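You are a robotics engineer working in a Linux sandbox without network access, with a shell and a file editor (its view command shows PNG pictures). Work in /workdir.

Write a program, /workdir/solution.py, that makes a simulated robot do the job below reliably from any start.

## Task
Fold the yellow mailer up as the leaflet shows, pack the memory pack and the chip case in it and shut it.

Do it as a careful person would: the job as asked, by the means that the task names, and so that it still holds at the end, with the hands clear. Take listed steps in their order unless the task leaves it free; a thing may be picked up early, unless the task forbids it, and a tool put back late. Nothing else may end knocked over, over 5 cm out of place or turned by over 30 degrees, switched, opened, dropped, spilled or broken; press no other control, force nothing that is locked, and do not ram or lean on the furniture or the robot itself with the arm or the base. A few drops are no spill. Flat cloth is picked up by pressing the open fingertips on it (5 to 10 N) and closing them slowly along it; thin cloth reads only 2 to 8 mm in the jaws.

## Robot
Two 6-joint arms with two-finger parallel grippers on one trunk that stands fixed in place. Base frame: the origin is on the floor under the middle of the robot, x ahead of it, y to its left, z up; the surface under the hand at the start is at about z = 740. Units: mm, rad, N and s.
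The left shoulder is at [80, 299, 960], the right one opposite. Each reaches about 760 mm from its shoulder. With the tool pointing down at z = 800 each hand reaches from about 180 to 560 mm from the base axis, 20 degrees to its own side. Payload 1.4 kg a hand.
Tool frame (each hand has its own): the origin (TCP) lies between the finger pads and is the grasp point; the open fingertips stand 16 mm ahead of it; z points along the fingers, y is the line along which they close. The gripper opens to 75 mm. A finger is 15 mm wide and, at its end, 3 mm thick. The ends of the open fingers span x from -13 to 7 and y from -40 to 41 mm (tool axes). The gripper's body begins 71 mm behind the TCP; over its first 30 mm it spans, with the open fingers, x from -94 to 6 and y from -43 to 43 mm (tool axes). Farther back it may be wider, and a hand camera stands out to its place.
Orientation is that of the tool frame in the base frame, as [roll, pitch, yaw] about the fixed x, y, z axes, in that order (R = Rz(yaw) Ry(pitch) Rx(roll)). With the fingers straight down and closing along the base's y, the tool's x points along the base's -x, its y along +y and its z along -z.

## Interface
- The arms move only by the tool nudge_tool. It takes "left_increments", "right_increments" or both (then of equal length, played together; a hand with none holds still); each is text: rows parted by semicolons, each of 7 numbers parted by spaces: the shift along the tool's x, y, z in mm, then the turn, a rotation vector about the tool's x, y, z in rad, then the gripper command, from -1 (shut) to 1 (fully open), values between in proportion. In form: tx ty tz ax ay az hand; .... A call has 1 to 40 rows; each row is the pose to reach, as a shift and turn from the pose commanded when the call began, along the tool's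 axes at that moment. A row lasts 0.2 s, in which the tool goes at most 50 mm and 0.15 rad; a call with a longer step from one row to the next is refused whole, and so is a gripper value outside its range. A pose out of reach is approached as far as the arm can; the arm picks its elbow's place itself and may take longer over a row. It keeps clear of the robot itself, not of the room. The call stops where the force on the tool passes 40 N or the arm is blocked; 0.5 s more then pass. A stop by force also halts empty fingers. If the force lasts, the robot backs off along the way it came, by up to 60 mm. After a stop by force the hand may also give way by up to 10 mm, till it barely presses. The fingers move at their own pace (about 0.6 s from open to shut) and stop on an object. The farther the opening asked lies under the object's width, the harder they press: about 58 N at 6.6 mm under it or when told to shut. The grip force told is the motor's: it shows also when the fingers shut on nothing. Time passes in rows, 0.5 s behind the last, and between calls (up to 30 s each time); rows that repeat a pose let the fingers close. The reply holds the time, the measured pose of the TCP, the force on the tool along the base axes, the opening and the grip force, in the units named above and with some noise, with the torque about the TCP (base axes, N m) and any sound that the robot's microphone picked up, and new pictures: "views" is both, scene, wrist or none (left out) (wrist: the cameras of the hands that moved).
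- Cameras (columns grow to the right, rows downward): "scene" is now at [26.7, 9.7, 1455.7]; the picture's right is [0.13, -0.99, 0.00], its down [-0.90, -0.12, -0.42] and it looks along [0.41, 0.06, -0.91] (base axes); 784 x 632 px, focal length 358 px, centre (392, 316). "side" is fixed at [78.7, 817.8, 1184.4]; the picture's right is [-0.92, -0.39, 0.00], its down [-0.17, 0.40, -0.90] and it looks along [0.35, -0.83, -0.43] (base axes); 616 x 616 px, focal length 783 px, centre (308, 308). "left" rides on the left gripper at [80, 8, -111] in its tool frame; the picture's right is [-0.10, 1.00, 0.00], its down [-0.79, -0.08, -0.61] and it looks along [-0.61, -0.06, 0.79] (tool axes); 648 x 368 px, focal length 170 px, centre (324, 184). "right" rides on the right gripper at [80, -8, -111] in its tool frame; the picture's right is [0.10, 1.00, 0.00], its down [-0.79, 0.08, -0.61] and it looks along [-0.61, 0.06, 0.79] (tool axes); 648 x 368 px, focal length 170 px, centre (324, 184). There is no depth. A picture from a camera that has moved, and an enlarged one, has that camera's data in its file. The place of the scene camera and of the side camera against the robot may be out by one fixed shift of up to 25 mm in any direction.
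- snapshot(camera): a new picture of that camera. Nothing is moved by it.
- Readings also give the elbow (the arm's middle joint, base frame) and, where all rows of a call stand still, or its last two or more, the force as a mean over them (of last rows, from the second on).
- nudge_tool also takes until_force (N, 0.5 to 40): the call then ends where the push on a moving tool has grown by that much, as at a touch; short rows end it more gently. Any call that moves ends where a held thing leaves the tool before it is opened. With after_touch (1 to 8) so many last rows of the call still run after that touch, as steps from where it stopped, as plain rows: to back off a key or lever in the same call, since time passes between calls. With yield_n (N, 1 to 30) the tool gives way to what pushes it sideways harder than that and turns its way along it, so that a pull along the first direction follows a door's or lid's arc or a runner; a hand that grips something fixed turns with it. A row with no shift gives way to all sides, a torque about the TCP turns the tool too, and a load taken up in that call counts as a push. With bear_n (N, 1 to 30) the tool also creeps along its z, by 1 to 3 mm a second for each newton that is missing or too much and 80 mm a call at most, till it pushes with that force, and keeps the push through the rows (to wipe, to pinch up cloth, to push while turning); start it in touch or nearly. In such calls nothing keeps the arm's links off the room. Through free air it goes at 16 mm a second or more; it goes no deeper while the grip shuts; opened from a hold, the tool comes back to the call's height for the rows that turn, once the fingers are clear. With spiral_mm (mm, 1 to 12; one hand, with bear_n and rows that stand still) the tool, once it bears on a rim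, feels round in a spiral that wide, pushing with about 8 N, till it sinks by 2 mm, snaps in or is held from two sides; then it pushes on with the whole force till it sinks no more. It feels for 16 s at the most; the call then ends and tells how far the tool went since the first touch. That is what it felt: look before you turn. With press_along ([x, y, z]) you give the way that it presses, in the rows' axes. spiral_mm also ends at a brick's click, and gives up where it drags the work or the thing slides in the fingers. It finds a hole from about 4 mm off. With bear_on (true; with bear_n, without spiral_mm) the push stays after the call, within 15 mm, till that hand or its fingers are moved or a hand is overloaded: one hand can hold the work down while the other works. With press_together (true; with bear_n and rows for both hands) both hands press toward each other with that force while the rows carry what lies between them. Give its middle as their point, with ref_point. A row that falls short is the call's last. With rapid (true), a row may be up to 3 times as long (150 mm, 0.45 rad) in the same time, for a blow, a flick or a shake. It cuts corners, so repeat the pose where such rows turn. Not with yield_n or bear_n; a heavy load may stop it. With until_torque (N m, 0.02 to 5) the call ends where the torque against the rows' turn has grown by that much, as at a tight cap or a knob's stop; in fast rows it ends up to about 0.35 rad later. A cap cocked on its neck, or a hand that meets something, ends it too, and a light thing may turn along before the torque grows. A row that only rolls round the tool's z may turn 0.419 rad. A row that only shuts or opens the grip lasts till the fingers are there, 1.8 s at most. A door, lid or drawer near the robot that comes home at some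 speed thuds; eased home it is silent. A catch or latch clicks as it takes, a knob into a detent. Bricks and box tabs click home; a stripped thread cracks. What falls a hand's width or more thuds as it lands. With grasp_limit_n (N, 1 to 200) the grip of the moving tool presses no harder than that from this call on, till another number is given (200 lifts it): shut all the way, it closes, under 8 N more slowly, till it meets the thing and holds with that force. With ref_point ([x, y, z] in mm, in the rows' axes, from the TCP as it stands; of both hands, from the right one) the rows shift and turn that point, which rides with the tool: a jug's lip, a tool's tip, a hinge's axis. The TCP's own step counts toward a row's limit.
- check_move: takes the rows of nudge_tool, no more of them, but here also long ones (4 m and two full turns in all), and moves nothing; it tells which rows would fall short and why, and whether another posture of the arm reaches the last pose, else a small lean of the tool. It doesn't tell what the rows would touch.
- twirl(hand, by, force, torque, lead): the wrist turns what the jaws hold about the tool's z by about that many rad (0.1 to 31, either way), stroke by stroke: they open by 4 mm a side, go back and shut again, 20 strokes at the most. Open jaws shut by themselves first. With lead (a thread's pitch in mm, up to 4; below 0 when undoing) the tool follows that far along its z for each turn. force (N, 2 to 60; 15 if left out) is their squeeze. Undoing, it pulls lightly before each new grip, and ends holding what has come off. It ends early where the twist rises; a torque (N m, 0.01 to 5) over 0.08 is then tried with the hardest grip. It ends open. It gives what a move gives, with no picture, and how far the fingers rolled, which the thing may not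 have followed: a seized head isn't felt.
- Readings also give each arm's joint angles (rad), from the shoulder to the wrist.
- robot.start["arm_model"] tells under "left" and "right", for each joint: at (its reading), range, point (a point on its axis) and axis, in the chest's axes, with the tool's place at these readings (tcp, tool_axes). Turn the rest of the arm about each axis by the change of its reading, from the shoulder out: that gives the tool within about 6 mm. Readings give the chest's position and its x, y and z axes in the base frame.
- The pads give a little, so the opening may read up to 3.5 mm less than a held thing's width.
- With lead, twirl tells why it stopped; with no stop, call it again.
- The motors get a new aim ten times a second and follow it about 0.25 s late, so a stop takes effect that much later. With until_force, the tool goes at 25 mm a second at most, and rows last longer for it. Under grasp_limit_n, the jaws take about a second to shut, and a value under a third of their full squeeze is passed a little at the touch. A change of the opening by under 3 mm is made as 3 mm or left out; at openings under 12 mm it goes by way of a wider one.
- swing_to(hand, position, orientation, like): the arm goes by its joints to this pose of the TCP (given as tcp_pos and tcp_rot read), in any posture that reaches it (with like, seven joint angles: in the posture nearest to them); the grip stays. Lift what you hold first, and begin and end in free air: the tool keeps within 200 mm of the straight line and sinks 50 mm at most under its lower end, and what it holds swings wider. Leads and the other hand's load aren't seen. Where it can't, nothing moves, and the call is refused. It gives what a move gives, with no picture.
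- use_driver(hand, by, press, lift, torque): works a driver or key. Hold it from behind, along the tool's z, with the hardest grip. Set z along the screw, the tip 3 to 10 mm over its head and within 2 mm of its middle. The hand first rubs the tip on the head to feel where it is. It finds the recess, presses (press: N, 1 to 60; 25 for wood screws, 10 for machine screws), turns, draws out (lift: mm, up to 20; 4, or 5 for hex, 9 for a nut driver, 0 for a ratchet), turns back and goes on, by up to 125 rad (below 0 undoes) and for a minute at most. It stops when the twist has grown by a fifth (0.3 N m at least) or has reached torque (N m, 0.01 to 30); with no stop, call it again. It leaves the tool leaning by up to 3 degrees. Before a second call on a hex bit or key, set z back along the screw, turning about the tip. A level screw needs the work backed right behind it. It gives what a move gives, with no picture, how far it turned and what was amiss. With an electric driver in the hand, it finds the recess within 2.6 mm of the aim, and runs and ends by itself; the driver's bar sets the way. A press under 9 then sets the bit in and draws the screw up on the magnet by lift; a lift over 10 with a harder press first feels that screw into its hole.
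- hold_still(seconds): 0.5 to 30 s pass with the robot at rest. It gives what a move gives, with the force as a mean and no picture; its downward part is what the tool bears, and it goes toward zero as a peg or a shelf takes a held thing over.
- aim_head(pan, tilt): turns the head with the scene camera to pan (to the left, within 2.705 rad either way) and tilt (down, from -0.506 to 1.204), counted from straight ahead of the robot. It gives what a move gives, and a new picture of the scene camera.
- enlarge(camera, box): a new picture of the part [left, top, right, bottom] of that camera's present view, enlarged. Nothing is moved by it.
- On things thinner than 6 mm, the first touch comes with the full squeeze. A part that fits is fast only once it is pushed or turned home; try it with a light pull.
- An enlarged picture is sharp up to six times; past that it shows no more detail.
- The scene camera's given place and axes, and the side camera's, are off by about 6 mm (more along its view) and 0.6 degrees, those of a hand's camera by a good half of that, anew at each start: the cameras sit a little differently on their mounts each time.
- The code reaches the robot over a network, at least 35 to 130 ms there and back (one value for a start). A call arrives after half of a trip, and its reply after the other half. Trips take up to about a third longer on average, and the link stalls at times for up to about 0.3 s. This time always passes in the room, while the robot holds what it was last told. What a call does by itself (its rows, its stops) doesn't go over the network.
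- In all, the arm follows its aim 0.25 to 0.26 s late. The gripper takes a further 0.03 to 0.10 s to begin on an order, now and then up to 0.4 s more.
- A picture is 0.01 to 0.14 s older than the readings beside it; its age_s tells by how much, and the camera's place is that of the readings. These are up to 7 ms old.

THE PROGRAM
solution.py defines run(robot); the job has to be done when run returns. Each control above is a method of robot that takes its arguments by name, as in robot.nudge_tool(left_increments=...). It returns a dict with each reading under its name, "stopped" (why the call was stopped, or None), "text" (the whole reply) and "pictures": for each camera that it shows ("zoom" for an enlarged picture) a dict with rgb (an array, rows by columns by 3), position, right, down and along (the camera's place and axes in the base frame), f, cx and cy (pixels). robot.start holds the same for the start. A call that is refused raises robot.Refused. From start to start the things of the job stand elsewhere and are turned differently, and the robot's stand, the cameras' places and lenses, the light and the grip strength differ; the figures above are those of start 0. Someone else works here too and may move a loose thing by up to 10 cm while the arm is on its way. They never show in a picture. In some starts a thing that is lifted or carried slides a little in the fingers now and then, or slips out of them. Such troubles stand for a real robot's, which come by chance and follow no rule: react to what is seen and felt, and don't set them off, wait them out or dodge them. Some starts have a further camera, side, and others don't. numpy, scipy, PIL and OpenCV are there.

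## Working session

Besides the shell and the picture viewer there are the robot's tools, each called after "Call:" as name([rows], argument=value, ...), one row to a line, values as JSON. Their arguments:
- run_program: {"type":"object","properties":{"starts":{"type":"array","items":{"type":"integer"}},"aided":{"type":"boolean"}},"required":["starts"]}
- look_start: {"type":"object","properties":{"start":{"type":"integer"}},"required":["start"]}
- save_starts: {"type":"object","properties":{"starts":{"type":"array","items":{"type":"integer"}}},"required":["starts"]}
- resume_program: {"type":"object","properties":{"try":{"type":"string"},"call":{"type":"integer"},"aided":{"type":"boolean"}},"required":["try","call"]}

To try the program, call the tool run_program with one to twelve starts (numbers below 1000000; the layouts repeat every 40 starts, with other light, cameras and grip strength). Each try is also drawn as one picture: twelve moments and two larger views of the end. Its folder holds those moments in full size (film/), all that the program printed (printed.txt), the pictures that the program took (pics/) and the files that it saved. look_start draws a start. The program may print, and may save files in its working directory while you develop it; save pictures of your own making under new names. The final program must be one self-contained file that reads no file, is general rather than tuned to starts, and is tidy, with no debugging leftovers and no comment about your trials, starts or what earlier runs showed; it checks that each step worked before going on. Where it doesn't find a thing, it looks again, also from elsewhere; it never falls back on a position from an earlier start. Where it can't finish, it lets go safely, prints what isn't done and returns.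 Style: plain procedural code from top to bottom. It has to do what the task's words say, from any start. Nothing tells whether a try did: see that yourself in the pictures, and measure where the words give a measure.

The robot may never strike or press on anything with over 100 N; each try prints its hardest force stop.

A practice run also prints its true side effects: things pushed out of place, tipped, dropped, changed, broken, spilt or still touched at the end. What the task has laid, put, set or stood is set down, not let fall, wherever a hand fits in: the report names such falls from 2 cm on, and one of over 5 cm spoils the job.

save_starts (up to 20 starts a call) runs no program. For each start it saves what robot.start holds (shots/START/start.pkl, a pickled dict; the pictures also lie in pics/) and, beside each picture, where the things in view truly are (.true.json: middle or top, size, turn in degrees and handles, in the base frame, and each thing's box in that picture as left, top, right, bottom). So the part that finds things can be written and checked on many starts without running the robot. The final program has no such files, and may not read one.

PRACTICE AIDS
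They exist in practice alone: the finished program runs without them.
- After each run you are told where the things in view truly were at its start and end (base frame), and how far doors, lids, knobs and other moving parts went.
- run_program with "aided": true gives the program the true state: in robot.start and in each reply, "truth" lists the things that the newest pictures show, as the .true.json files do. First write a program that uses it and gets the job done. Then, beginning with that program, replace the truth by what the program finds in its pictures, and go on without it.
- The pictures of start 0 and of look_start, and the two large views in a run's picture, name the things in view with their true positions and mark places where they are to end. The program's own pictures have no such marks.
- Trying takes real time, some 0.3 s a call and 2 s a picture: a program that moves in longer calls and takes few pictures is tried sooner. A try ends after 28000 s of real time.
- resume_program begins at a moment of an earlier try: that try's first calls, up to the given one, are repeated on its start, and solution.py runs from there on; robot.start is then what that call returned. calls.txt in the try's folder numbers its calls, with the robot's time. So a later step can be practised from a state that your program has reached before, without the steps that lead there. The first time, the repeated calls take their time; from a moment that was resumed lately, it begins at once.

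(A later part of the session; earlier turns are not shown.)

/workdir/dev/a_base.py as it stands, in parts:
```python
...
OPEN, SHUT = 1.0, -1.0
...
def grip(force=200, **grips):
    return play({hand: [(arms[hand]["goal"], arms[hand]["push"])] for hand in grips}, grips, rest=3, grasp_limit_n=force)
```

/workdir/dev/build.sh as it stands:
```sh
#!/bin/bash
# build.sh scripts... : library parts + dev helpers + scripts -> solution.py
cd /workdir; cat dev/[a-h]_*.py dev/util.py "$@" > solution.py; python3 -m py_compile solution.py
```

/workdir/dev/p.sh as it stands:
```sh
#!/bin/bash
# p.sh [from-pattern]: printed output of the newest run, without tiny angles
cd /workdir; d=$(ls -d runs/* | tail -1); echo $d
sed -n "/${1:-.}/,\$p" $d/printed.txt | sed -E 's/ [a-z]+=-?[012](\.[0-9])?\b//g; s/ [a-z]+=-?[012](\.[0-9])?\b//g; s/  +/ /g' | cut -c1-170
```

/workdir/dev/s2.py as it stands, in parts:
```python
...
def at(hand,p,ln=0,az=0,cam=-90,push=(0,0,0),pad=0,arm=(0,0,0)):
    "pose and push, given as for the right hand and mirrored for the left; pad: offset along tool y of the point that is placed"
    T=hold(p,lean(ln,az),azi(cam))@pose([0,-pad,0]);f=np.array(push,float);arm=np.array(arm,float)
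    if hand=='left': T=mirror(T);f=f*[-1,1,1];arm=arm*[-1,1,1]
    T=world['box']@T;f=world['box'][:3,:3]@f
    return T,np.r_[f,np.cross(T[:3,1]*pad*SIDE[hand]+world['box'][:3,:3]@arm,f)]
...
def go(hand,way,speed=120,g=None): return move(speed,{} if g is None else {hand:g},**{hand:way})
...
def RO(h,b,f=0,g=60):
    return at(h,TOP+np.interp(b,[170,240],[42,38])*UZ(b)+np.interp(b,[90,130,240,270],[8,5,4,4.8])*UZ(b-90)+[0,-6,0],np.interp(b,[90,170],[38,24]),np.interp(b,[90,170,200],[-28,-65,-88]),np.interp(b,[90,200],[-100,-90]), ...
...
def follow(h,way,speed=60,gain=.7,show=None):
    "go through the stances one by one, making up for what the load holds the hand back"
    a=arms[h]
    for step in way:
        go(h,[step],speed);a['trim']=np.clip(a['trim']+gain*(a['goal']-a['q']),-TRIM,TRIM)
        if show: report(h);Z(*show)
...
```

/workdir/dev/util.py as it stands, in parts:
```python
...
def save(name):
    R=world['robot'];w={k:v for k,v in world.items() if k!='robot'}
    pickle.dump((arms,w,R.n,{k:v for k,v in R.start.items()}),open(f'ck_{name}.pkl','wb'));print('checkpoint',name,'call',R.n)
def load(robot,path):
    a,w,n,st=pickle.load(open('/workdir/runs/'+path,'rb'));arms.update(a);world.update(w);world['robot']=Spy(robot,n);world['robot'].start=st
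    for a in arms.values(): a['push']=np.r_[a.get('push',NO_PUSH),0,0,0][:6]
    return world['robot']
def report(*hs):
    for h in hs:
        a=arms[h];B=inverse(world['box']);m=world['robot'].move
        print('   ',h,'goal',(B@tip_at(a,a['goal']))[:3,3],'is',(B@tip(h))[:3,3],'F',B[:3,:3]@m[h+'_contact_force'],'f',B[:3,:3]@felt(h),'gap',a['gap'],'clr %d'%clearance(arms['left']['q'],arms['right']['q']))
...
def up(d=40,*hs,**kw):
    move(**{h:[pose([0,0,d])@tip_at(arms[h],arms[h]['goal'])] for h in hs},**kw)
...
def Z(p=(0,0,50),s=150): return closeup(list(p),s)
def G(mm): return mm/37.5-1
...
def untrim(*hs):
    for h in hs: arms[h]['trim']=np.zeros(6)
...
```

Call:
resume_program(try="050_start3", call=85, aided=true)

```text
start 3: the program ran to its end; ended at 376 s after 131 calls; force stops 0; side effects: mailer is still touched; mailer left inner is still touched; picture: runs/062_start3/film.png
truly, at the start (base frame, mm): yellow mailer middle [456.0, -36.0, 741.0], turned -83.0 degrees; memory pack middle [476.0, 263.0, 748.0], turned 97.0 degrees; yellow mailer inside top [460.0, -35.0, 743.0], turned -83.0 degrees; chip case middle [499.0, -374.0, 748.0], turned 36.0 degrees; yellow mailer left inner wall middle [434.0, 148.0, 741.0], turned to -0.0 degrees (shut 90.0, open 0.0); yellow mailer right inner wall middle [479.0, -220.0, 741.0], turned to -0.0 degrees (shut 90.0, open 0.0)
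truly, at the end (base frame, mm): yellow mailer middle [383.0, 0.0, 741.0], turned -88.0 degrees; memory pack middle [472.0, 275.0, 748.0], turned 95.0 degrees; yellow mailer inside top [387.0, 0.0, 743.0], turned -88.0 degrees; chip case middle [499.0, -374.0, 748.0], turned 36.0 degrees; yellow mailer left inner wall middle [379.0, 107.0, 833.0], turned to 6.9 degrees (shut 90.0, open 0.0); yellow mailer front wall middle [327.0, -2.0, 770.0], turned to 81.9 degrees (shut 90.0, open 0.0); yellow mailer right front ear middle [353.0, -89.0, 772.0], turned to 89.0 degrees (shut 90.0, open 0.0); yellow mailer left wall top middle [379.0, 109.0, 801.0], turned to 16.4 degrees (shut 90.0, open 0.0); yellow mailer right back ear middle [418.0, -86.0, 772.0], turned to 90.4 degrees (shut 90.0, open 0.0); yellow mailer left lid wing middle [441.0, 103.0, 850.0], turned to -1.2 degrees (shut 90.0, open 0.0); yellow mailer back wall middle [438.0, 2.0, 771.0], turned to 83.3 degrees (shut 90.0, open 0.0); yellow mailer right outer wall middle [387.0, -121.0, 744.0], turned to 5.8 degrees (shut 90.0, open 0.0); yellow mailer left outer wall middle [379.0, 100.0, 770.0], turned to 71.3 degrees (shut 90.0, open 0.0); yellow mailer left front ear middle [346.0, 87.0, 772.0], turned to 87.9 degrees (shut 90.0, open 0.0); yellow mailer left back ear middle [412.0, 89.0, 772.0], turned to 89.0 degrees (shut 90.0, open 0.0); yellow mailer right wall top middle [388.0, -153.0, 748.0], turned to 8.9 degrees (shut 90.0, open 0.0)
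truly, parts that move: yellow mailer left inner wall turns from 90 (shut) to 0 (open) degrees: -0 at the start, -0 to 14.2 on the way, 6.9 at the end; yellow mailer right inner wall turns from 90 (shut) to 0 (open) degrees: -0 at the start, -0.1 to 14.3 on the way, 1.1 at the end; yellow mailer right front ear turns from 90 (shut) to 0 (open) degrees: -0 at the start, -10.9 to 155.4 on the way, 89 at the end; yellow mailer right wall top turns from 90 (shut) to 0 (open) degrees: -0 at the start, -0 to 25 on the way, 8.9 at the end; yellow mailer right outer wall turns from 90 (shut) to 0 (open) degrees: -0 at the start, -0.1 to 21.1 on the way, 5.8 at the end; yellow mailer left wall top turns from 90 (shut) to 0 (open) degrees: -0 at the start, -0 to 23.9 on the way, 16.4 at the end; yellow mailer left front ear turns from 90 (shut) to 0 (open) degrees: -0 at the start, -10.9 to 153.7 on the way, 87.9 at the end; yellow mailer left outer wall turns from 90 (shut) to 0 (open) degrees: -0 at the start, -2.1 to 71.3 on the way, 71.3 at the end
 llw=-0.3 lwt=1.3 rbe=90.5 rfe=89.1 rwt=1
    left goal [-67.7  28.4  27.4] is [-66.2  29.3  29.6] F [-5.2 -5.3  3.3] f [ 0.9  1.3 -2.7] gap 0.0 clr 170
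  Z182 bw=71.8 lbe=133.9 lfe=88.1 llw=-0.3 lwt=1.3 lid=3.6 rbe=90.5 rfe=89.1 rwt=1
    left goal [-57.6  39.2  25.1] is [-54.4  41.3  28.4] F [-4.  -5.1  2.3] f [-0.   0.9 -1.7] gap 0.0 clr 147
  Z184 bw=69.4 lbe=156.4 lfe=88.1 llw=-0.3 lwt=1.3 lid=3.6 rbe=90.5 rfe=89.1 rwt=1
  Z187 lbe=89.2 lfe=88.1 llw=-0.3 lwt=1.2 rbe=90.5 rfe=89.1 rlw=1.1 rwt=1
    left goal [-76.   54.7  32.4] is [-76.5  55.5  33.4] F [-1.  10.8 -3.6] f [ 0.7 -1.3 -0.3] gap 0.0 clr 233
  Z190 bw=92.7 lbe=89.1 lfe=88 llw=-1.2 lwt=1.1 lid=2.8 rbe=90.5 rfe=89 rwt=1
  Z192 lbe=89.1 lfe=88 llw=-1.2 lwt=1.1 rbe=90.5 rfe=89 rlw=1.1 rwt=1
    left goal [-55.  -51.8  48.2] is [-54.  -53.8  46.4] F [-3.7 -8.3  0.3] f [-0.4  1.3  0.3] gap 0.0 clr 145
  Z195 bw=83.9 fw=92.7 lbe=89.1 lfe=88 lwt=1.1 rbe=90.4 rfe=89 rlw=1 rwt=1.1
  Z197 lbe=89.1 lfe=88 llw=-1.2 lwt=1.1 rbe=90.4 rfe=89 rlw=1 rwt=1.1
  box [382.3  -1.  741.4] -87.8 tilt 0 moved [ 1.  -0.4] 0.0 res 0.3
checkpoint g call 200
    left goal [-200.2   -0.     2.1] is [-202.4   -0.5    2.1] F [1.6 1.8 8.7] f [ 0.7  0.  -4.8] gap 50.0 clr 336
    right goal [200.2  -0.    2.1] is [199.9  -1.7   1.7] F [0.1 0.4 8.1] f [-0.3  0.1 -4. ] gap 49.6 clr 336
    left goal [-191.    -0.     2.1] is [-189.3   -0.8    2.6] F [-8.6 -7.   5.8] f [ 6.3  0.2 -3.6] gap 50.4 clr 313
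    right goal [191.   -0.    2.1] is [188.5  -1.2   2.1] F [ 8.3 -7.   6.9] f [-6.   0.2 -3. ] gap 50.2 clr 313
  Z204 lbe=89.1 lfe=88 llw=-1.2 lwt=1 rbe=90.4 rfe=89 rlw=1 rwt=1
    left goal [-165.2   -0.    82.3] is [-156.2    2.    82.5] F [-3.1 -0.6 -3.7] f [ 2.2 -0.4  1.1] gap 50.2 clr 260
    right goal [165.2  -0.   82.3] is [155.5   2.6  83. ] F [ 2.7 -0.5 -3.4] f [-2.2 -0.3  1.1] gap 49.8 clr 260
  Z206 lbe=89.1 lfe=88 liw=13.9 llw=-1.2 low=21.1 lwt=23.9 rbe=90.4 rfe=89 riw=14.2 rlw=1 row=21.1 rwt=25
  Z208 lbe=89 lfe=87.9 liw=1.1 llw=-1.2 low=5.9 lwt=8.4 rbe=90.4 rfe=89 riw=1.1 rlw=1 row=5.8 rwt=8.9
  box [382.7  -0.7 741.4] -87.8 tilt 0 moved [-0.3  0.3] 0.0 res 0.4
    right goal [ 25.  -15.    1.4] is [ 28.9 -17.6   1.3] F [ 1.1 -0.7 22.2] f [ -1.6   1.  -19.6] gap 0.0 clr 175
    left goal [-114.5   -8.   105.5] is [-109.4  -10.2  109.4] F [-2.2 -1.  -4.2] f [0.  0.3 0.4] gap 0.0 clr 105
  Z216 bw=83.3 fw=81.9 lbe=89 lfe=87.9 liw=6.9 llw=-1.2 low=71.3 lwt=16.4 rbe=90.4 rfe=89 row=5.8 rwt=8.9
checkpoint j0 call 216
```

```bash
cd /workdir; dev/p.sh | head -36
cat > dev/x2.py <<'E'
def run(robot):
    robot=load(robot,'062_start3/ck_j0.pkl');h='left';C=[-70,0,40]
    follow(h,[RO(h,*x) for x in((100,42,2,0),(120,42,3,12),(140,40,3,30),(160,34,4,48),(180,28,5,50),(200,28,5,48,1),(220,32,5,44,2),(238,38,4,34,3),(255,45,3,22,4),(265,48,2,14,4))],show=(C,80));untrim(h);save('j')
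    S=lambda f:at(h,[87.4,-6,12],22,-90,-90,(0,0,-f))
    go(h,[S(0)],50);r=grip(15,**{h:SHUT});print(r['text']);report(h);Z(C,80);save('k')
    grip(**{h:G(35)});Z(C,80);up(70,h);Z()
E
dev/build.sh dev/s1.py dev/s2.py dev/s3.py dev/x2.py
```

```text
runs/062_start3
 Z91 bw=40.2 fw=7.9
 Z93 bw=13.5
 Z97 bw=89.9 fw=-4.7
 Z102 bw=41.1 fw=89.9
 box [378.6 2.2 741.4] -89.1 tilt 1 moved [-2.2 -1.4] 0.9 res 0.6
 Z111 bw=40.4 fw=49.1
checkpoint a call 111
 right goal [40. -8.2 80.5] is [ 40.7 -14.7 78.4] F [-1.5 8.8 -1. ] f [-0.1 -0.6 -1. ] gap 0.0 clr 193
 Z115 bw=131.7 fw=47.8 lid=4.3
 right goal [ 40. -31.2 56.4] is [ 42.3 -31.1 57.4] F [1.2 8. 1.3] f [-1.4 -1.9 -3.8] gap 0.0 clr 190
 Z118 bw=141.2 fw=47.8 lbe=-10.4 lid=14.7 rbe=-10.4
 right goal [ 40. -31.2 56.4] is [ 42.7 -33.1 55.3] F [0.1 8.3 1.4] f [-0.7 -2.8 -4.3] gap 0.0 clr 190
 Z121 bw=142.6 fw=47.8 lbe=-13.5 lid=14.7 rbe=-13.5
 Z123 bw=142.8 fw=47.8 lbe=-13.8 lid=14.7 rbe=-13.8
 Z125 fw=47.8
 box [379.3 1.6 741.4] -89.2 tilt 0 moved [0.7 0.7] -0.1 res 0.4
checkpoint b call 128
 right goal [ 22. -14.2 30.6] is [ 26.7 -20.4 27.1] F [ 6.1 -13.1 9.6] f [-0.5 6.5 -9.3] gap 0.0 clr 111
 Z131 bw=83.6 fw=139.4 lfe=-5.2 lid=4.1 rfe=-4.3
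 Z133 bw=83.6 fw=141.8 lfe=-10.9 lid=4.1 rfe=-10.9
 Z136 bw=83.6 fw=81.7 lid=4.1
 box [382.6 1.1 741.4] -87.8 tilt 0 moved [0.5 3.3] 1.4 res 0.4
checkpoint c call 138
 right goal [ 57.6 -37.6 20.7] is [ 57.2 -41.6 20.9] F [-0.6 7.2 -3.1] f [-0.9 -0.1 -1.1] gap 0.0 clr 191
 Z141 bw=83.6 fw=72.9 rfe=155.4
 Z144 rfe=89.1
 right goal [115.8 36.7 25.6] is [115.8 35.5 26.7] F [ 2.8 7.8 -4.3] f [-1.5 -0.2 -0.5] gap 0.0 clr 259
 Z147 rbe=38.9 rfe=89.1
 right goal [84.5 22.4 28.7] is [82.8 21.2 28.8] F [ 2. 5.5 -4. ] f [-1.2 1.2 0.1] gap 0.0 clr 224
 Z149 bw=81.2 rbe=100.8 rfe=89.1
 Z151 rbe=51.2 rfe=89.1
 right goal [93.5 22.8 28.6] is [92.3 21.5 29.1] F [ 0.7 5.3 -3.5] f [-0.9 0.5 0.2] gap 0.0 clr 211
 Z153 bw=81.8 rbe=92.3 rfe=89.1
 right goal [67.7 28.4 27.4] is [64.8 30.9 29.8] F [ 4.6 -5.4 3.3] f [-0.8 1.2 -1.8] gap 0.0 clr 171
 Z155 bw=71.6 lid=3.9 rbe=137 rfe=89.1
```

Call:
resume_program(try="062_start3", call=216, aided=true)

```text
start 3: the program crashed; ended at 387 s after 17 calls; force stops 1, the hardest at 40 N; side effects: mailer left side is still touched; mailer left inner is still touched; picture: runs/063_start3/film.png
truly, at the start (base frame, mm): yellow mailer middle [456.0, -36.0, 741.0], turned -83.0 degrees; memory pack middle [476.0, 263.0, 748.0], turned 97.0 degrees; yellow mailer inside top [460.0, -35.0, 743.0], turned -83.0 degrees; chip case middle [499.0, -374.0, 748.0], turned 36.0 degrees; yellow mailer left inner wall middle [434.0, 148.0, 741.0], turned to -0.0 degrees (shut 90.0, open 0.0); yellow mailer right inner wall middle [479.0, -220.0, 741.0], turned to -0.0 degrees (shut 90.0, open 0.0)
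truly, at the end (base frame, mm): yellow mailer middle [381.0, 9.0, 741.0], turned -89.0 degrees; memory pack middle [472.0, 275.0, 748.0], turned 95.0 degrees; yellow mailer inside top [385.0, 9.0, 743.0], turned -89.0 degrees; chip case middle [499.0, -374.0, 748.0], turned 36.0 degrees; yellow mailer left front ear middle [347.0, 96.0, 772.0], turned to 89.1 degrees (shut 90.0, open 0.0); yellow mailer left inner wall middle [380.0, 82.0, 776.0], turned to 77.4 degrees (shut 90.0, open 0.0); yellow mailer left outer wall middle [380.0, 101.0, 771.0], turned to 88.3 degrees (shut 90.0, open 0.0); yellow mailer left wall top middle [380.0, 98.0, 801.0], turned to 78.8 degrees (shut 90.0, open 0.0); yellow mailer right front ear middle [351.0, -80.0, 772.0], turned to 88.9 degrees (shut 90.0, open 0.0); yellow mailer left back ear middle [412.0, 97.0, 772.0], turned to 89.1 degrees (shut 90.0, open 0.0); yellow mailer front wall middle [326.0, 8.0, 770.0], turned to 83.1 degrees (shut 90.0, open 0.0); yellow mailer right back ear middle [416.0, -78.0, 772.0], turned to 90.3 degrees (shut 90.0, open 0.0); yellow mailer back wall middle [436.0, 10.0, 771.0], turned to 83.2 degrees (shut 90.0, open 0.0); yellow mailer right outer wall middle [384.0, -111.0, 744.0], turned to 5.7 degrees (shut 90.0, open 0.0); yellow mailer left lid wing middle [442.0, 111.0, 850.0], turned to -1.1 degrees (shut 90.0, open 0.0); yellow mailer right wall top middle [384.0, -144.0, 748.0], turned to 8.9 degrees (shut 90.0, open 0.0)
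truly, parts that move: yellow mailer left inner wall turns from 90 (shut) to 0 (open) degrees: -0 at the start, -0 to 84.8 on the way, 77.4 at the end; yellow mailer right inner wall turns from 90 (shut) to 0 (open) degrees: -0 at the start, -0.1 to 14.3 on the way, 1.1 at the end; yellow mailer right outer wall turns from 90 (shut) to 0 (open) degrees: -0 at the start, -0.1 to 21.1 on the way, 5.7 at the end; yellow mailer right wall top turns from 90 (shut) to 0 (open) degrees: 0.9 at the start, 0.3 to 25 on the way, 8.9 at the end; yellow mailer left front ear turns from 90 (shut) to 0 (open) degrees: -0 at the start, -10.9 to 153.7 on the way, 89.1 at the end; yellow mailer left outer wall turns from 90 (shut) to 0 (open) degrees: -0 at the start, -2.1 to 90.5 on the way, 88.3 at the end; yellow mailer left wall top turns from 90 (shut) to 0 (open) degrees: 0.6 at the start, 0.6 to 87.1 on the way, 78.8 at the end; yellow mailer right front ear turns from 90 (shut) to 0 (open) degrees: 0.2 at the start, -10.9 to 155.4 on the way, 88.9 at the end
 lbe=89.2 lfe=88.5 liw=13.6 llw=-1.2 low=80.9 lwt=87.1 rbe=90.4 rfe=88.9 row=5.8 rwt=8.9
    left goal [-83.7  -6.   53.2] is [-88.   -6.4  54.8] F [-3.1 -4.   6.5] f [-2.7 -0.1 -5. ] gap 48.5 clr 48
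  Z228 bw=83.2 fw=82.3 lbe=89.2 lfe=94.2 liw=39.2 llw=-1.2 low=84.2 lwt=73.7 lid=2.8 rbe=90.4 rfe=88.9 row=5.8
    left goal [-82.3  -6.   41.3] is [-99.9 -13.1  29.6] F [2.3 2.6 3.7] f [-2.5 -1.3 -1.4] gap 44.6 clr 44
  Z230 bw=83.3 fw=83.1 lbe=89.2 lfe=89.2 liw=82.1 llw=-1.2 low=88.9 lwt=84.1 rbe=90.4 rfe=88.9 row=5.8 rwt=8.9
    left goal [-81.   -6.   28.6] is [-93.5 -14.   23.7] F [-0.2 -0.6  3.5] f [-1.4 -0.3 -2.5] gap 33.8 clr 40
  Z232 bw=83.3 fw=83.1 lbe=89.2 lfe=89.2 liw=84.8 llw=-1.1 low=88.9 lwt=82.3 rbe=90.3 rfe=88.9 row=5.8 rwt=8.9
   call 233 ['stops so far: 1, the hardest at 40 N', 'stopped in row 1 (right hand): the force on the tool passed its limit at 40 N (the readings are from after the stop); the commanded pose is now the measured one']
Traceback (most recent call last):
  File "solution.py", line 823, in run
    follow(h,[RO(h,*x) for x in((100,42,2,0),(120,42,3,12),(140,40,3,30),(160,34,4,48),(180,28,5,50),(200,28,5,48,1),(220,32,5,44,2),(238,38,4,34,3),(255,45,3,22,4),(265,48,2,14,4))],show=(C,80));untrim(h);save('j')
    ~~~~~~^^^^^^^^^^^^^^^^^^^^^^^^^^^^^^^^^^^^^^^^^^^^^^^^^^^^^^^^^^^^^^^^^^^^^^^^^^^^^^^^^^^^^^^^^^^^^^^^^^^^^^^^^^^^^^^^^^^^^^^^^^^^^^^^^^^^^^^^^^^^^^^^^^^^^^^^^^^^^^^^^^^^^^^^^^^^^^^^^^^^^^^^^
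  File "solution.py", line 758, in follow
    go(h,[step],speed);a['trim']=np.clip(a['trim']+gain*(a['goal']-a['q']),-TRIM,TRIM)
    ~~^^^^^^^^^^^^^^^^
  File "solution.py", line 695, in go
    def go(hand,way,speed=120,g=None): return move(speed,{} if g is None else {hand:g},**{hand:way})
                                              ~~~~^^^^^^^^^^^^^^^^^^^^^^^^^^^^^^^^^^^^^^^^^^^^^^^^^^
  File "solution.py", line 241, in move
    return play({hand: straight(hand, way, speed) for hand, way in poses.items()}, grips)
  File "solution.py", line 213, in play
    raise Trouble("the arm was stopped: %s" % reply["stopped"])
<run_path>.Trouble: the arm was stopped: stopped in row 1 (right hand): the force on the tool passed its limit at 40 N (the readings are from after the stop); the commanded pose is now the measured one
```

```bash
cd /workdir; ls dev; wc -l dev/*.py; cat dev/a_base.py
```

```text
__pycache__
a_base.py
b_cal.py
build.sh
c_model.py
dry.py
e1.py
e2.py
e3.py
kin.py
lib.py
mont.py
off.py
p.sh
s1.py
s2.py
s3.py
util.py
vis0.py
x1.py
x2.py
x3.py
x4.py
zs.sh
  273 dev/a_base.py
  148 dev/b_cal.py
   43 dev/c_model.py
   39 dev/dry.py
   38 dev/e1.py
   44 dev/e2.py
   37 dev/e3.py
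   26 dev/kin.py
    2 dev/lib.py
   12 dev/mont.py
   33 dev/off.py
   78 dev/s1.py
   87 dev/s2.py
   47 dev/s3.py
  144 dev/util.py
   46 dev/vis0.py
   41 dev/x1.py
    6 dev/x2.py
   44 dev/x3.py
   18 dev/x4.py
 1206 total
import re

import cv2
import numpy as np
from scipy.ndimage import map_coordinates
from scipy.optimize import least_squares
from scipy.spatial.transform import Rotation

# ---------------------------------------------------------------- geometry

HANDS = ("left", "right")
TABLE_Z = 740.0
CARD = 2.8
OPEN, SHUT = 1.0, -1.0

arms = {}    # per hand: kinematics, calibration and the state of its command
world = {}   # the robot, the scene camera's correction and what is known of the mailer


class Trouble(Exception):
    """A step did not work and cannot be mended."""


def unit(v):
    return np.asarray(v, float) / np.linalg.norm(v)


def pose(position, rotation=np.eye(3)):
    T = np.eye(4)
    T[:3, :3] = rotation
    T[:3, 3] = position
    return T


def spin(rotvec):
    return cv2.Rodrigues(np.asarray(rotvec, float))[0]


def rotvec(rotation):
    return Rotation.from_matrix(rotation).as_rotvec()


def twist(x):
    return pose(x[:3], spin(x[3:6]))


def about(point, axis, angle):
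    R = spin(np.asarray(axis, float) * angle)
    return pose(point - R @ point, R)


def flat_pose(x, y, yaw):
    return twist([x, y, TABLE_Z + CARD / 2, 0, 0, yaw])


def yaw_of(T):
    return np.arctan2(T[1, 0], T[0, 0])


def inverse(T):
    return pose(-T[:3, :3].T @ T[:3, 3], T[:3, :3].T)


def carry(T, points):
    return np.asarray(points, float) @ T[:3, :3].T + T[:3, 3]


def gap(A, B):
    """The shift and turn that lead from B to A."""
    return np.r_[A[:3, 3] - B[:3, 3], rotvec(A[:3, :3] @ B[:3, :3].T)]


def blend(A, B, t):
    d = gap(B, A) * t
    return pose(A[:3, 3] + d[:3], spin(d[3:]) @ A[:3, :3])


# ---------------------------------------------------------------- arms
# A hand's pose is that of its fingertips' end, with the tool's axes.

JOINTS = [0, 1, 3, 4, 5, 6]
TIP = pose([0.5, 0, 16])
# Joint friction: a joint moves only while its command leads it by this much (rad).
FRICTION = np.array([7.0, 16.5, 16.0, 15.0, 14.5, 14.0]) / 1000
FRICTION_AT_REACH = np.array([0.0, 15.0, 0.0, 0.0, 0.0, 0.0]) / 1000
SAG = np.array([0.0, -3.2, -3.2, -0.6, -1.0, 0.5]) / 1000
STIFFNESS = np.array([80.0, 80.0, 80.0, 10.0, 10.0, 10.0]) * 1000    # N mm / rad
NO_PUSH = np.zeros(6)


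def joint_chain(arm, q):
    """The TCP's pose at these joint angles, and its Jacobian."""
    T = np.eye(4)
    axes, points = [], []
    for axis, point, angle in zip(arm["axes"], arm["points"], q - arm["at"]):
        axes.append(T[:3, :3] @ axis)
        points.append(carry(T, point))
        T = T @ about(point, axis, angle)
    T = T @ arm["tcp"]
    return T, np.vstack([np.cross(axes, T[:3, 3] - points).T, np.transpose(axes)])


def solve_chain(arm, T, q):
    """Joint angles near q that put the TCP at T, or None."""
    weight = np.array([1, 1, 1, 300, 300, 300])
    for _ in range(60):
        now, jacobian = joint_chain(arm, q)
        error = gap(T, now) * weight
        if np.abs(error).max() < 0.02:
            return q
        jacobian = jacobian * weight[:, None]
        step = np.linalg.solve(jacobian.T @ jacobian + 4 * np.eye(6), jacobian.T @ error)
        q = q + step * min(1, 0.3 / np.abs(step).max())
    return None


def tip_at(arm, q):
    """Where the fingertips truly are at these joint readings."""
    return arm["base"] @ joint_chain(arm, q + arm["offsets"])[0] @ TIP


def joints_for(arm, T, q):
    """The joint readings near q at which the fingertips truly are at T, or None out of reach."""
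    q = solve_chain(arm, inverse(arm["base"]) @ T @ inverse(TIP), q + arm["offsets"])
    if q is None:
        return None
    q = q - arm["offsets"]
    if np.any(q < arm["range"][:, 0] + 0.04) or np.any(q > arm["range"][:, 1] - 0.04) or q[2] < 0.3:
        return None
    return q


def tip(hand):
    return tip_at(arms[hand], arms[hand]["q"])


def take_readings(reply):
    for hand, arm in arms.items():
        if hand + "_tcp_pos" in reply:
            read = pose(reply[hand + "_tcp_pos"], Rotation.from_euler("xyz", reply[hand + "_tcp_rot"]).as_matrix())
            rough = np.array(reply[hand + "_joint angles"])[JOINTS]
            q = solve_chain(arm, read, rough)
            arm.update(q=rough if q is None else q, gap=reply[hand + "_finger_gap"])
    return reply


def set_up_arms(robot):
    start = robot.start
    world["robot"] = robot
    chest = pose(start["chest position"], Rotation.from_matrix(np.transpose(start["chest axes"])).as_matrix())
    for hand, side in zip(HANDS, (1, -1)):
        model = start["arm_model"][hand]
        camera_axes = [[-0.098 * side, -0.787, -0.609], [0.995, -0.077 * side, -0.06 * side], [0, -0.612, 0.791]]
        bracket = inverse(TIP) @ pose([80.4, 7.8 * side, -111], Rotation.from_matrix(camera_axes).as_matrix())
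        arms[hand] = dict(
            axes=np.array([chest[:3, :3] @ unit(model["axis"][j]) for j in JOINTS]),
            points=carry(chest, model["point"])[JOINTS],
            at=np.array(model["at"])[JOINTS],
            range=np.array(model["range"])[JOINTS],
            tcp=chest @ pose(model["tcp"], Rotation.from_matrix(np.transpose(model["tool_axes"])).as_matrix()),
            bracket=bracket, mount=bracket, base=np.eye(4), offsets=np.zeros(6), sightings=[], touches=[],
            slack=np.zeros(6), trim=np.zeros(6), push=NO_PUSH, grip=OPEN)
    take_readings(start)
    for arm in arms.values():
        arm.update(goal=arm["q"], command=arm["q"])


def play(paths, grips={}, rest=1, carrying=False, **options):
    """Run joint paths (per hand, one entry a row), leading each joint by its friction and by the push wanted."""
    count = max(len(path) for path in paths.values()) + rest
    commands = {}
    for hand, path in paths.items():
        arm = arms[hand]
        arm["grip"] = grips.get(hand, arm["grip"])
        commands[hand] = [np.r_[arm["command"], arm["grip"]]]
        for q, push, *jaws in path + [path[-1]] * (count - len(path)):
            arm["slack"] = np.clip(arm["slack"] + (q - arm["goal"]) / 0.002, -1, 1)
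            arm.update(goal=q, push=push, grip=jaws[0] if jaws else arm["grip"])
            T, jacobian = joint_chain(arm, q + arm["offsets"])
            torque = jacobian.T @ np.r_[push[:3], push[3:] + np.cross(T[:3, :3] @ TIP[:3, 3], push[:3])]
            friction = (FRICTION + FRICTION_AT_REACH * np.sin(q[1])) * arm["slack"]
            commands[hand].append(np.r_[q + SAG + arm["trim"] + friction + torque / STIFFNESS, arm["grip"]])
    rows = []
    for i in range(count):
        steps = [gap(*[joint_chain(arms[hand], q[:6])[0] for q in c[i:i + 2]]) for hand, c in commands.items()]
        parts = int(max(max(np.linalg.norm(d[:3]) / 46, np.linalg.norm(d[3:]) / 0.14) for d in steps)) + 1
        for k in range(1, parts + 1):
            rows.append({hand: c[i] + (c[i + 1] - c[i]) * k / parts for hand, c in commands.items()})
    while rows:
        texts, taken = {hand: [] for hand in paths}, 0
        for row in rows[:40]:
            moves = {hand: inverse(joint_chain(arms[hand], arms[hand]["command"])[0]) @ joint_chain(arms[hand], q[:6])[0]
                     for hand, q in row.items()}
            if any(np.linalg.norm(rotvec(T[:3, :3])) > 2.4 for T in moves.values()):
                break
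            for hand, T in moves.items():
                texts[hand].append(" ".join("%.5f" % x for x in (*T[:3, 3], *rotvec(T[:3, :3]), row[hand][6])))
            taken += 1
        reply = take_readings(world["robot"].nudge_tool(
            **{hand + "_increments": ";".join(text) for hand, text in texts.items()}, **options))
        for hand, q in rows[taken - 1].items():
            arms[hand]["command"] = q[:6]
        world["heard"] = world.get("heard", "") + str(reply.get("sound", ""))
        if reply["stopped"] or "out of reach" in reply["text"]:
            for hand in paths:
                arms[hand]["command"] = arms[hand]["q"]
            lost = re.search(r"row (\d+).*held thing left", reply["text"])
            if lost and not carrying:
                taken = int(lost[1]) - (int(lost[1]) == len(rows) > 1)
            else:
                for hand in paths:
                    arms[hand].update(goal=arms[hand]["q"], slack=np.zeros(6), trim=np.zeros(6), push=NO_PUSH)
                raise Trouble("the arm was stopped: %s" % reply["stopped"])
        rows = rows[taken:]
    return reply


def straight(hand, poses, speed):
    """The joint path that takes the fingertips straight through these poses at this speed (mm/s).

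    A pose may come with the push to give there, and with the gripper command to reach there."""
    arm = arms[hand]
    q, path = arm["goal"], []
    last, last_push, last_jaws = tip_at(arm, q), arm["push"], arm["grip"]
    for step in poses:
        T, push, *jaws = step if isinstance(step, tuple) else (step, NO_PUSH)
        d = gap(T, last)
        length = max(np.linalg.norm(d[:3]), 150 * np.linalg.norm(d[3:]), 2 * np.linalg.norm(push[:3] - last_push[:3]))
        count = int(length / (0.2 * speed)) + 1
        for t in np.arange(1, count + 1) / count:
            q = joints_for(arm, blend(last, T, t), q)
            if q is None:
                raise Trouble("the %s hand cannot reach %s" % (hand, np.round(T[:3, 3])))
            path.append((q, last_push + (push - last_push) * t, *[last_jaws + (j - last_jaws) * t for j in jaws]))
        last, last_push, last_jaws = T, push, jaws[0] if jaws else last_jaws
    return path


def move(speed=120, grips={}, **poses):
    """Move one hand or both, each through its list of poses."""
    return play({hand: straight(hand, way, speed) for hand, way in poses.items()}, grips)


def swing(grips={}, **poses):
    """Move one hand or both to a pose by the joints; for free air only."""
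    paths = {}
    for hand, T in poses.items():
        arm = arms[hand]
        q = joints_for(arm, T, np.array([0.3, 0.6, 1.5, 0.8, 1.57, 0.0]))
        if q is None:
            raise Trouble("the %s hand cannot reach %s" % (hand, np.round(T[:3, 3])))
        count = int(np.max(np.abs(q - arm["goal"]) / [0.08, 0.08, 0.1, 0.12, 0.12, 0.12])) + 2
        paths[hand] = [(step, NO_PUSH) for step in np.linspace(arm["goal"], q, count + 1)[1:]]
    return play(paths, grips)


def settle(*hands, within=0.8):
    """Bring hands that are in free air exactly to where they were sent."""
    for _ in range(4):
        off = [h for h in hands if np.linalg.norm(gap(tip_at(arms[h], arms[h]["goal"]), tip(h))[:3]) > within]
        if not off:
            return
        for hand in off:
            arm = arms[hand]
            error = arm["goal"] - arm["q"]
            back = (error * arm["slack"] < 0.001) & (np.abs(error) > 0.0015)
            arm["trim"] = np.where(back, 0.5 * error, arm["trim"] + error)
            arm["slack"] = np.where(back, 0.85 * np.sign(error), arm["slack"])
        play({hand: [(arms[hand]["goal"], NO_PUSH)] for hand in off})


def grip(force=200, **grips):
    return play({hand: [(arms[hand]["goal"], arms[hand]["push"])] for hand in grips}, grips, rest=3, grasp_limit_n=force)
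```

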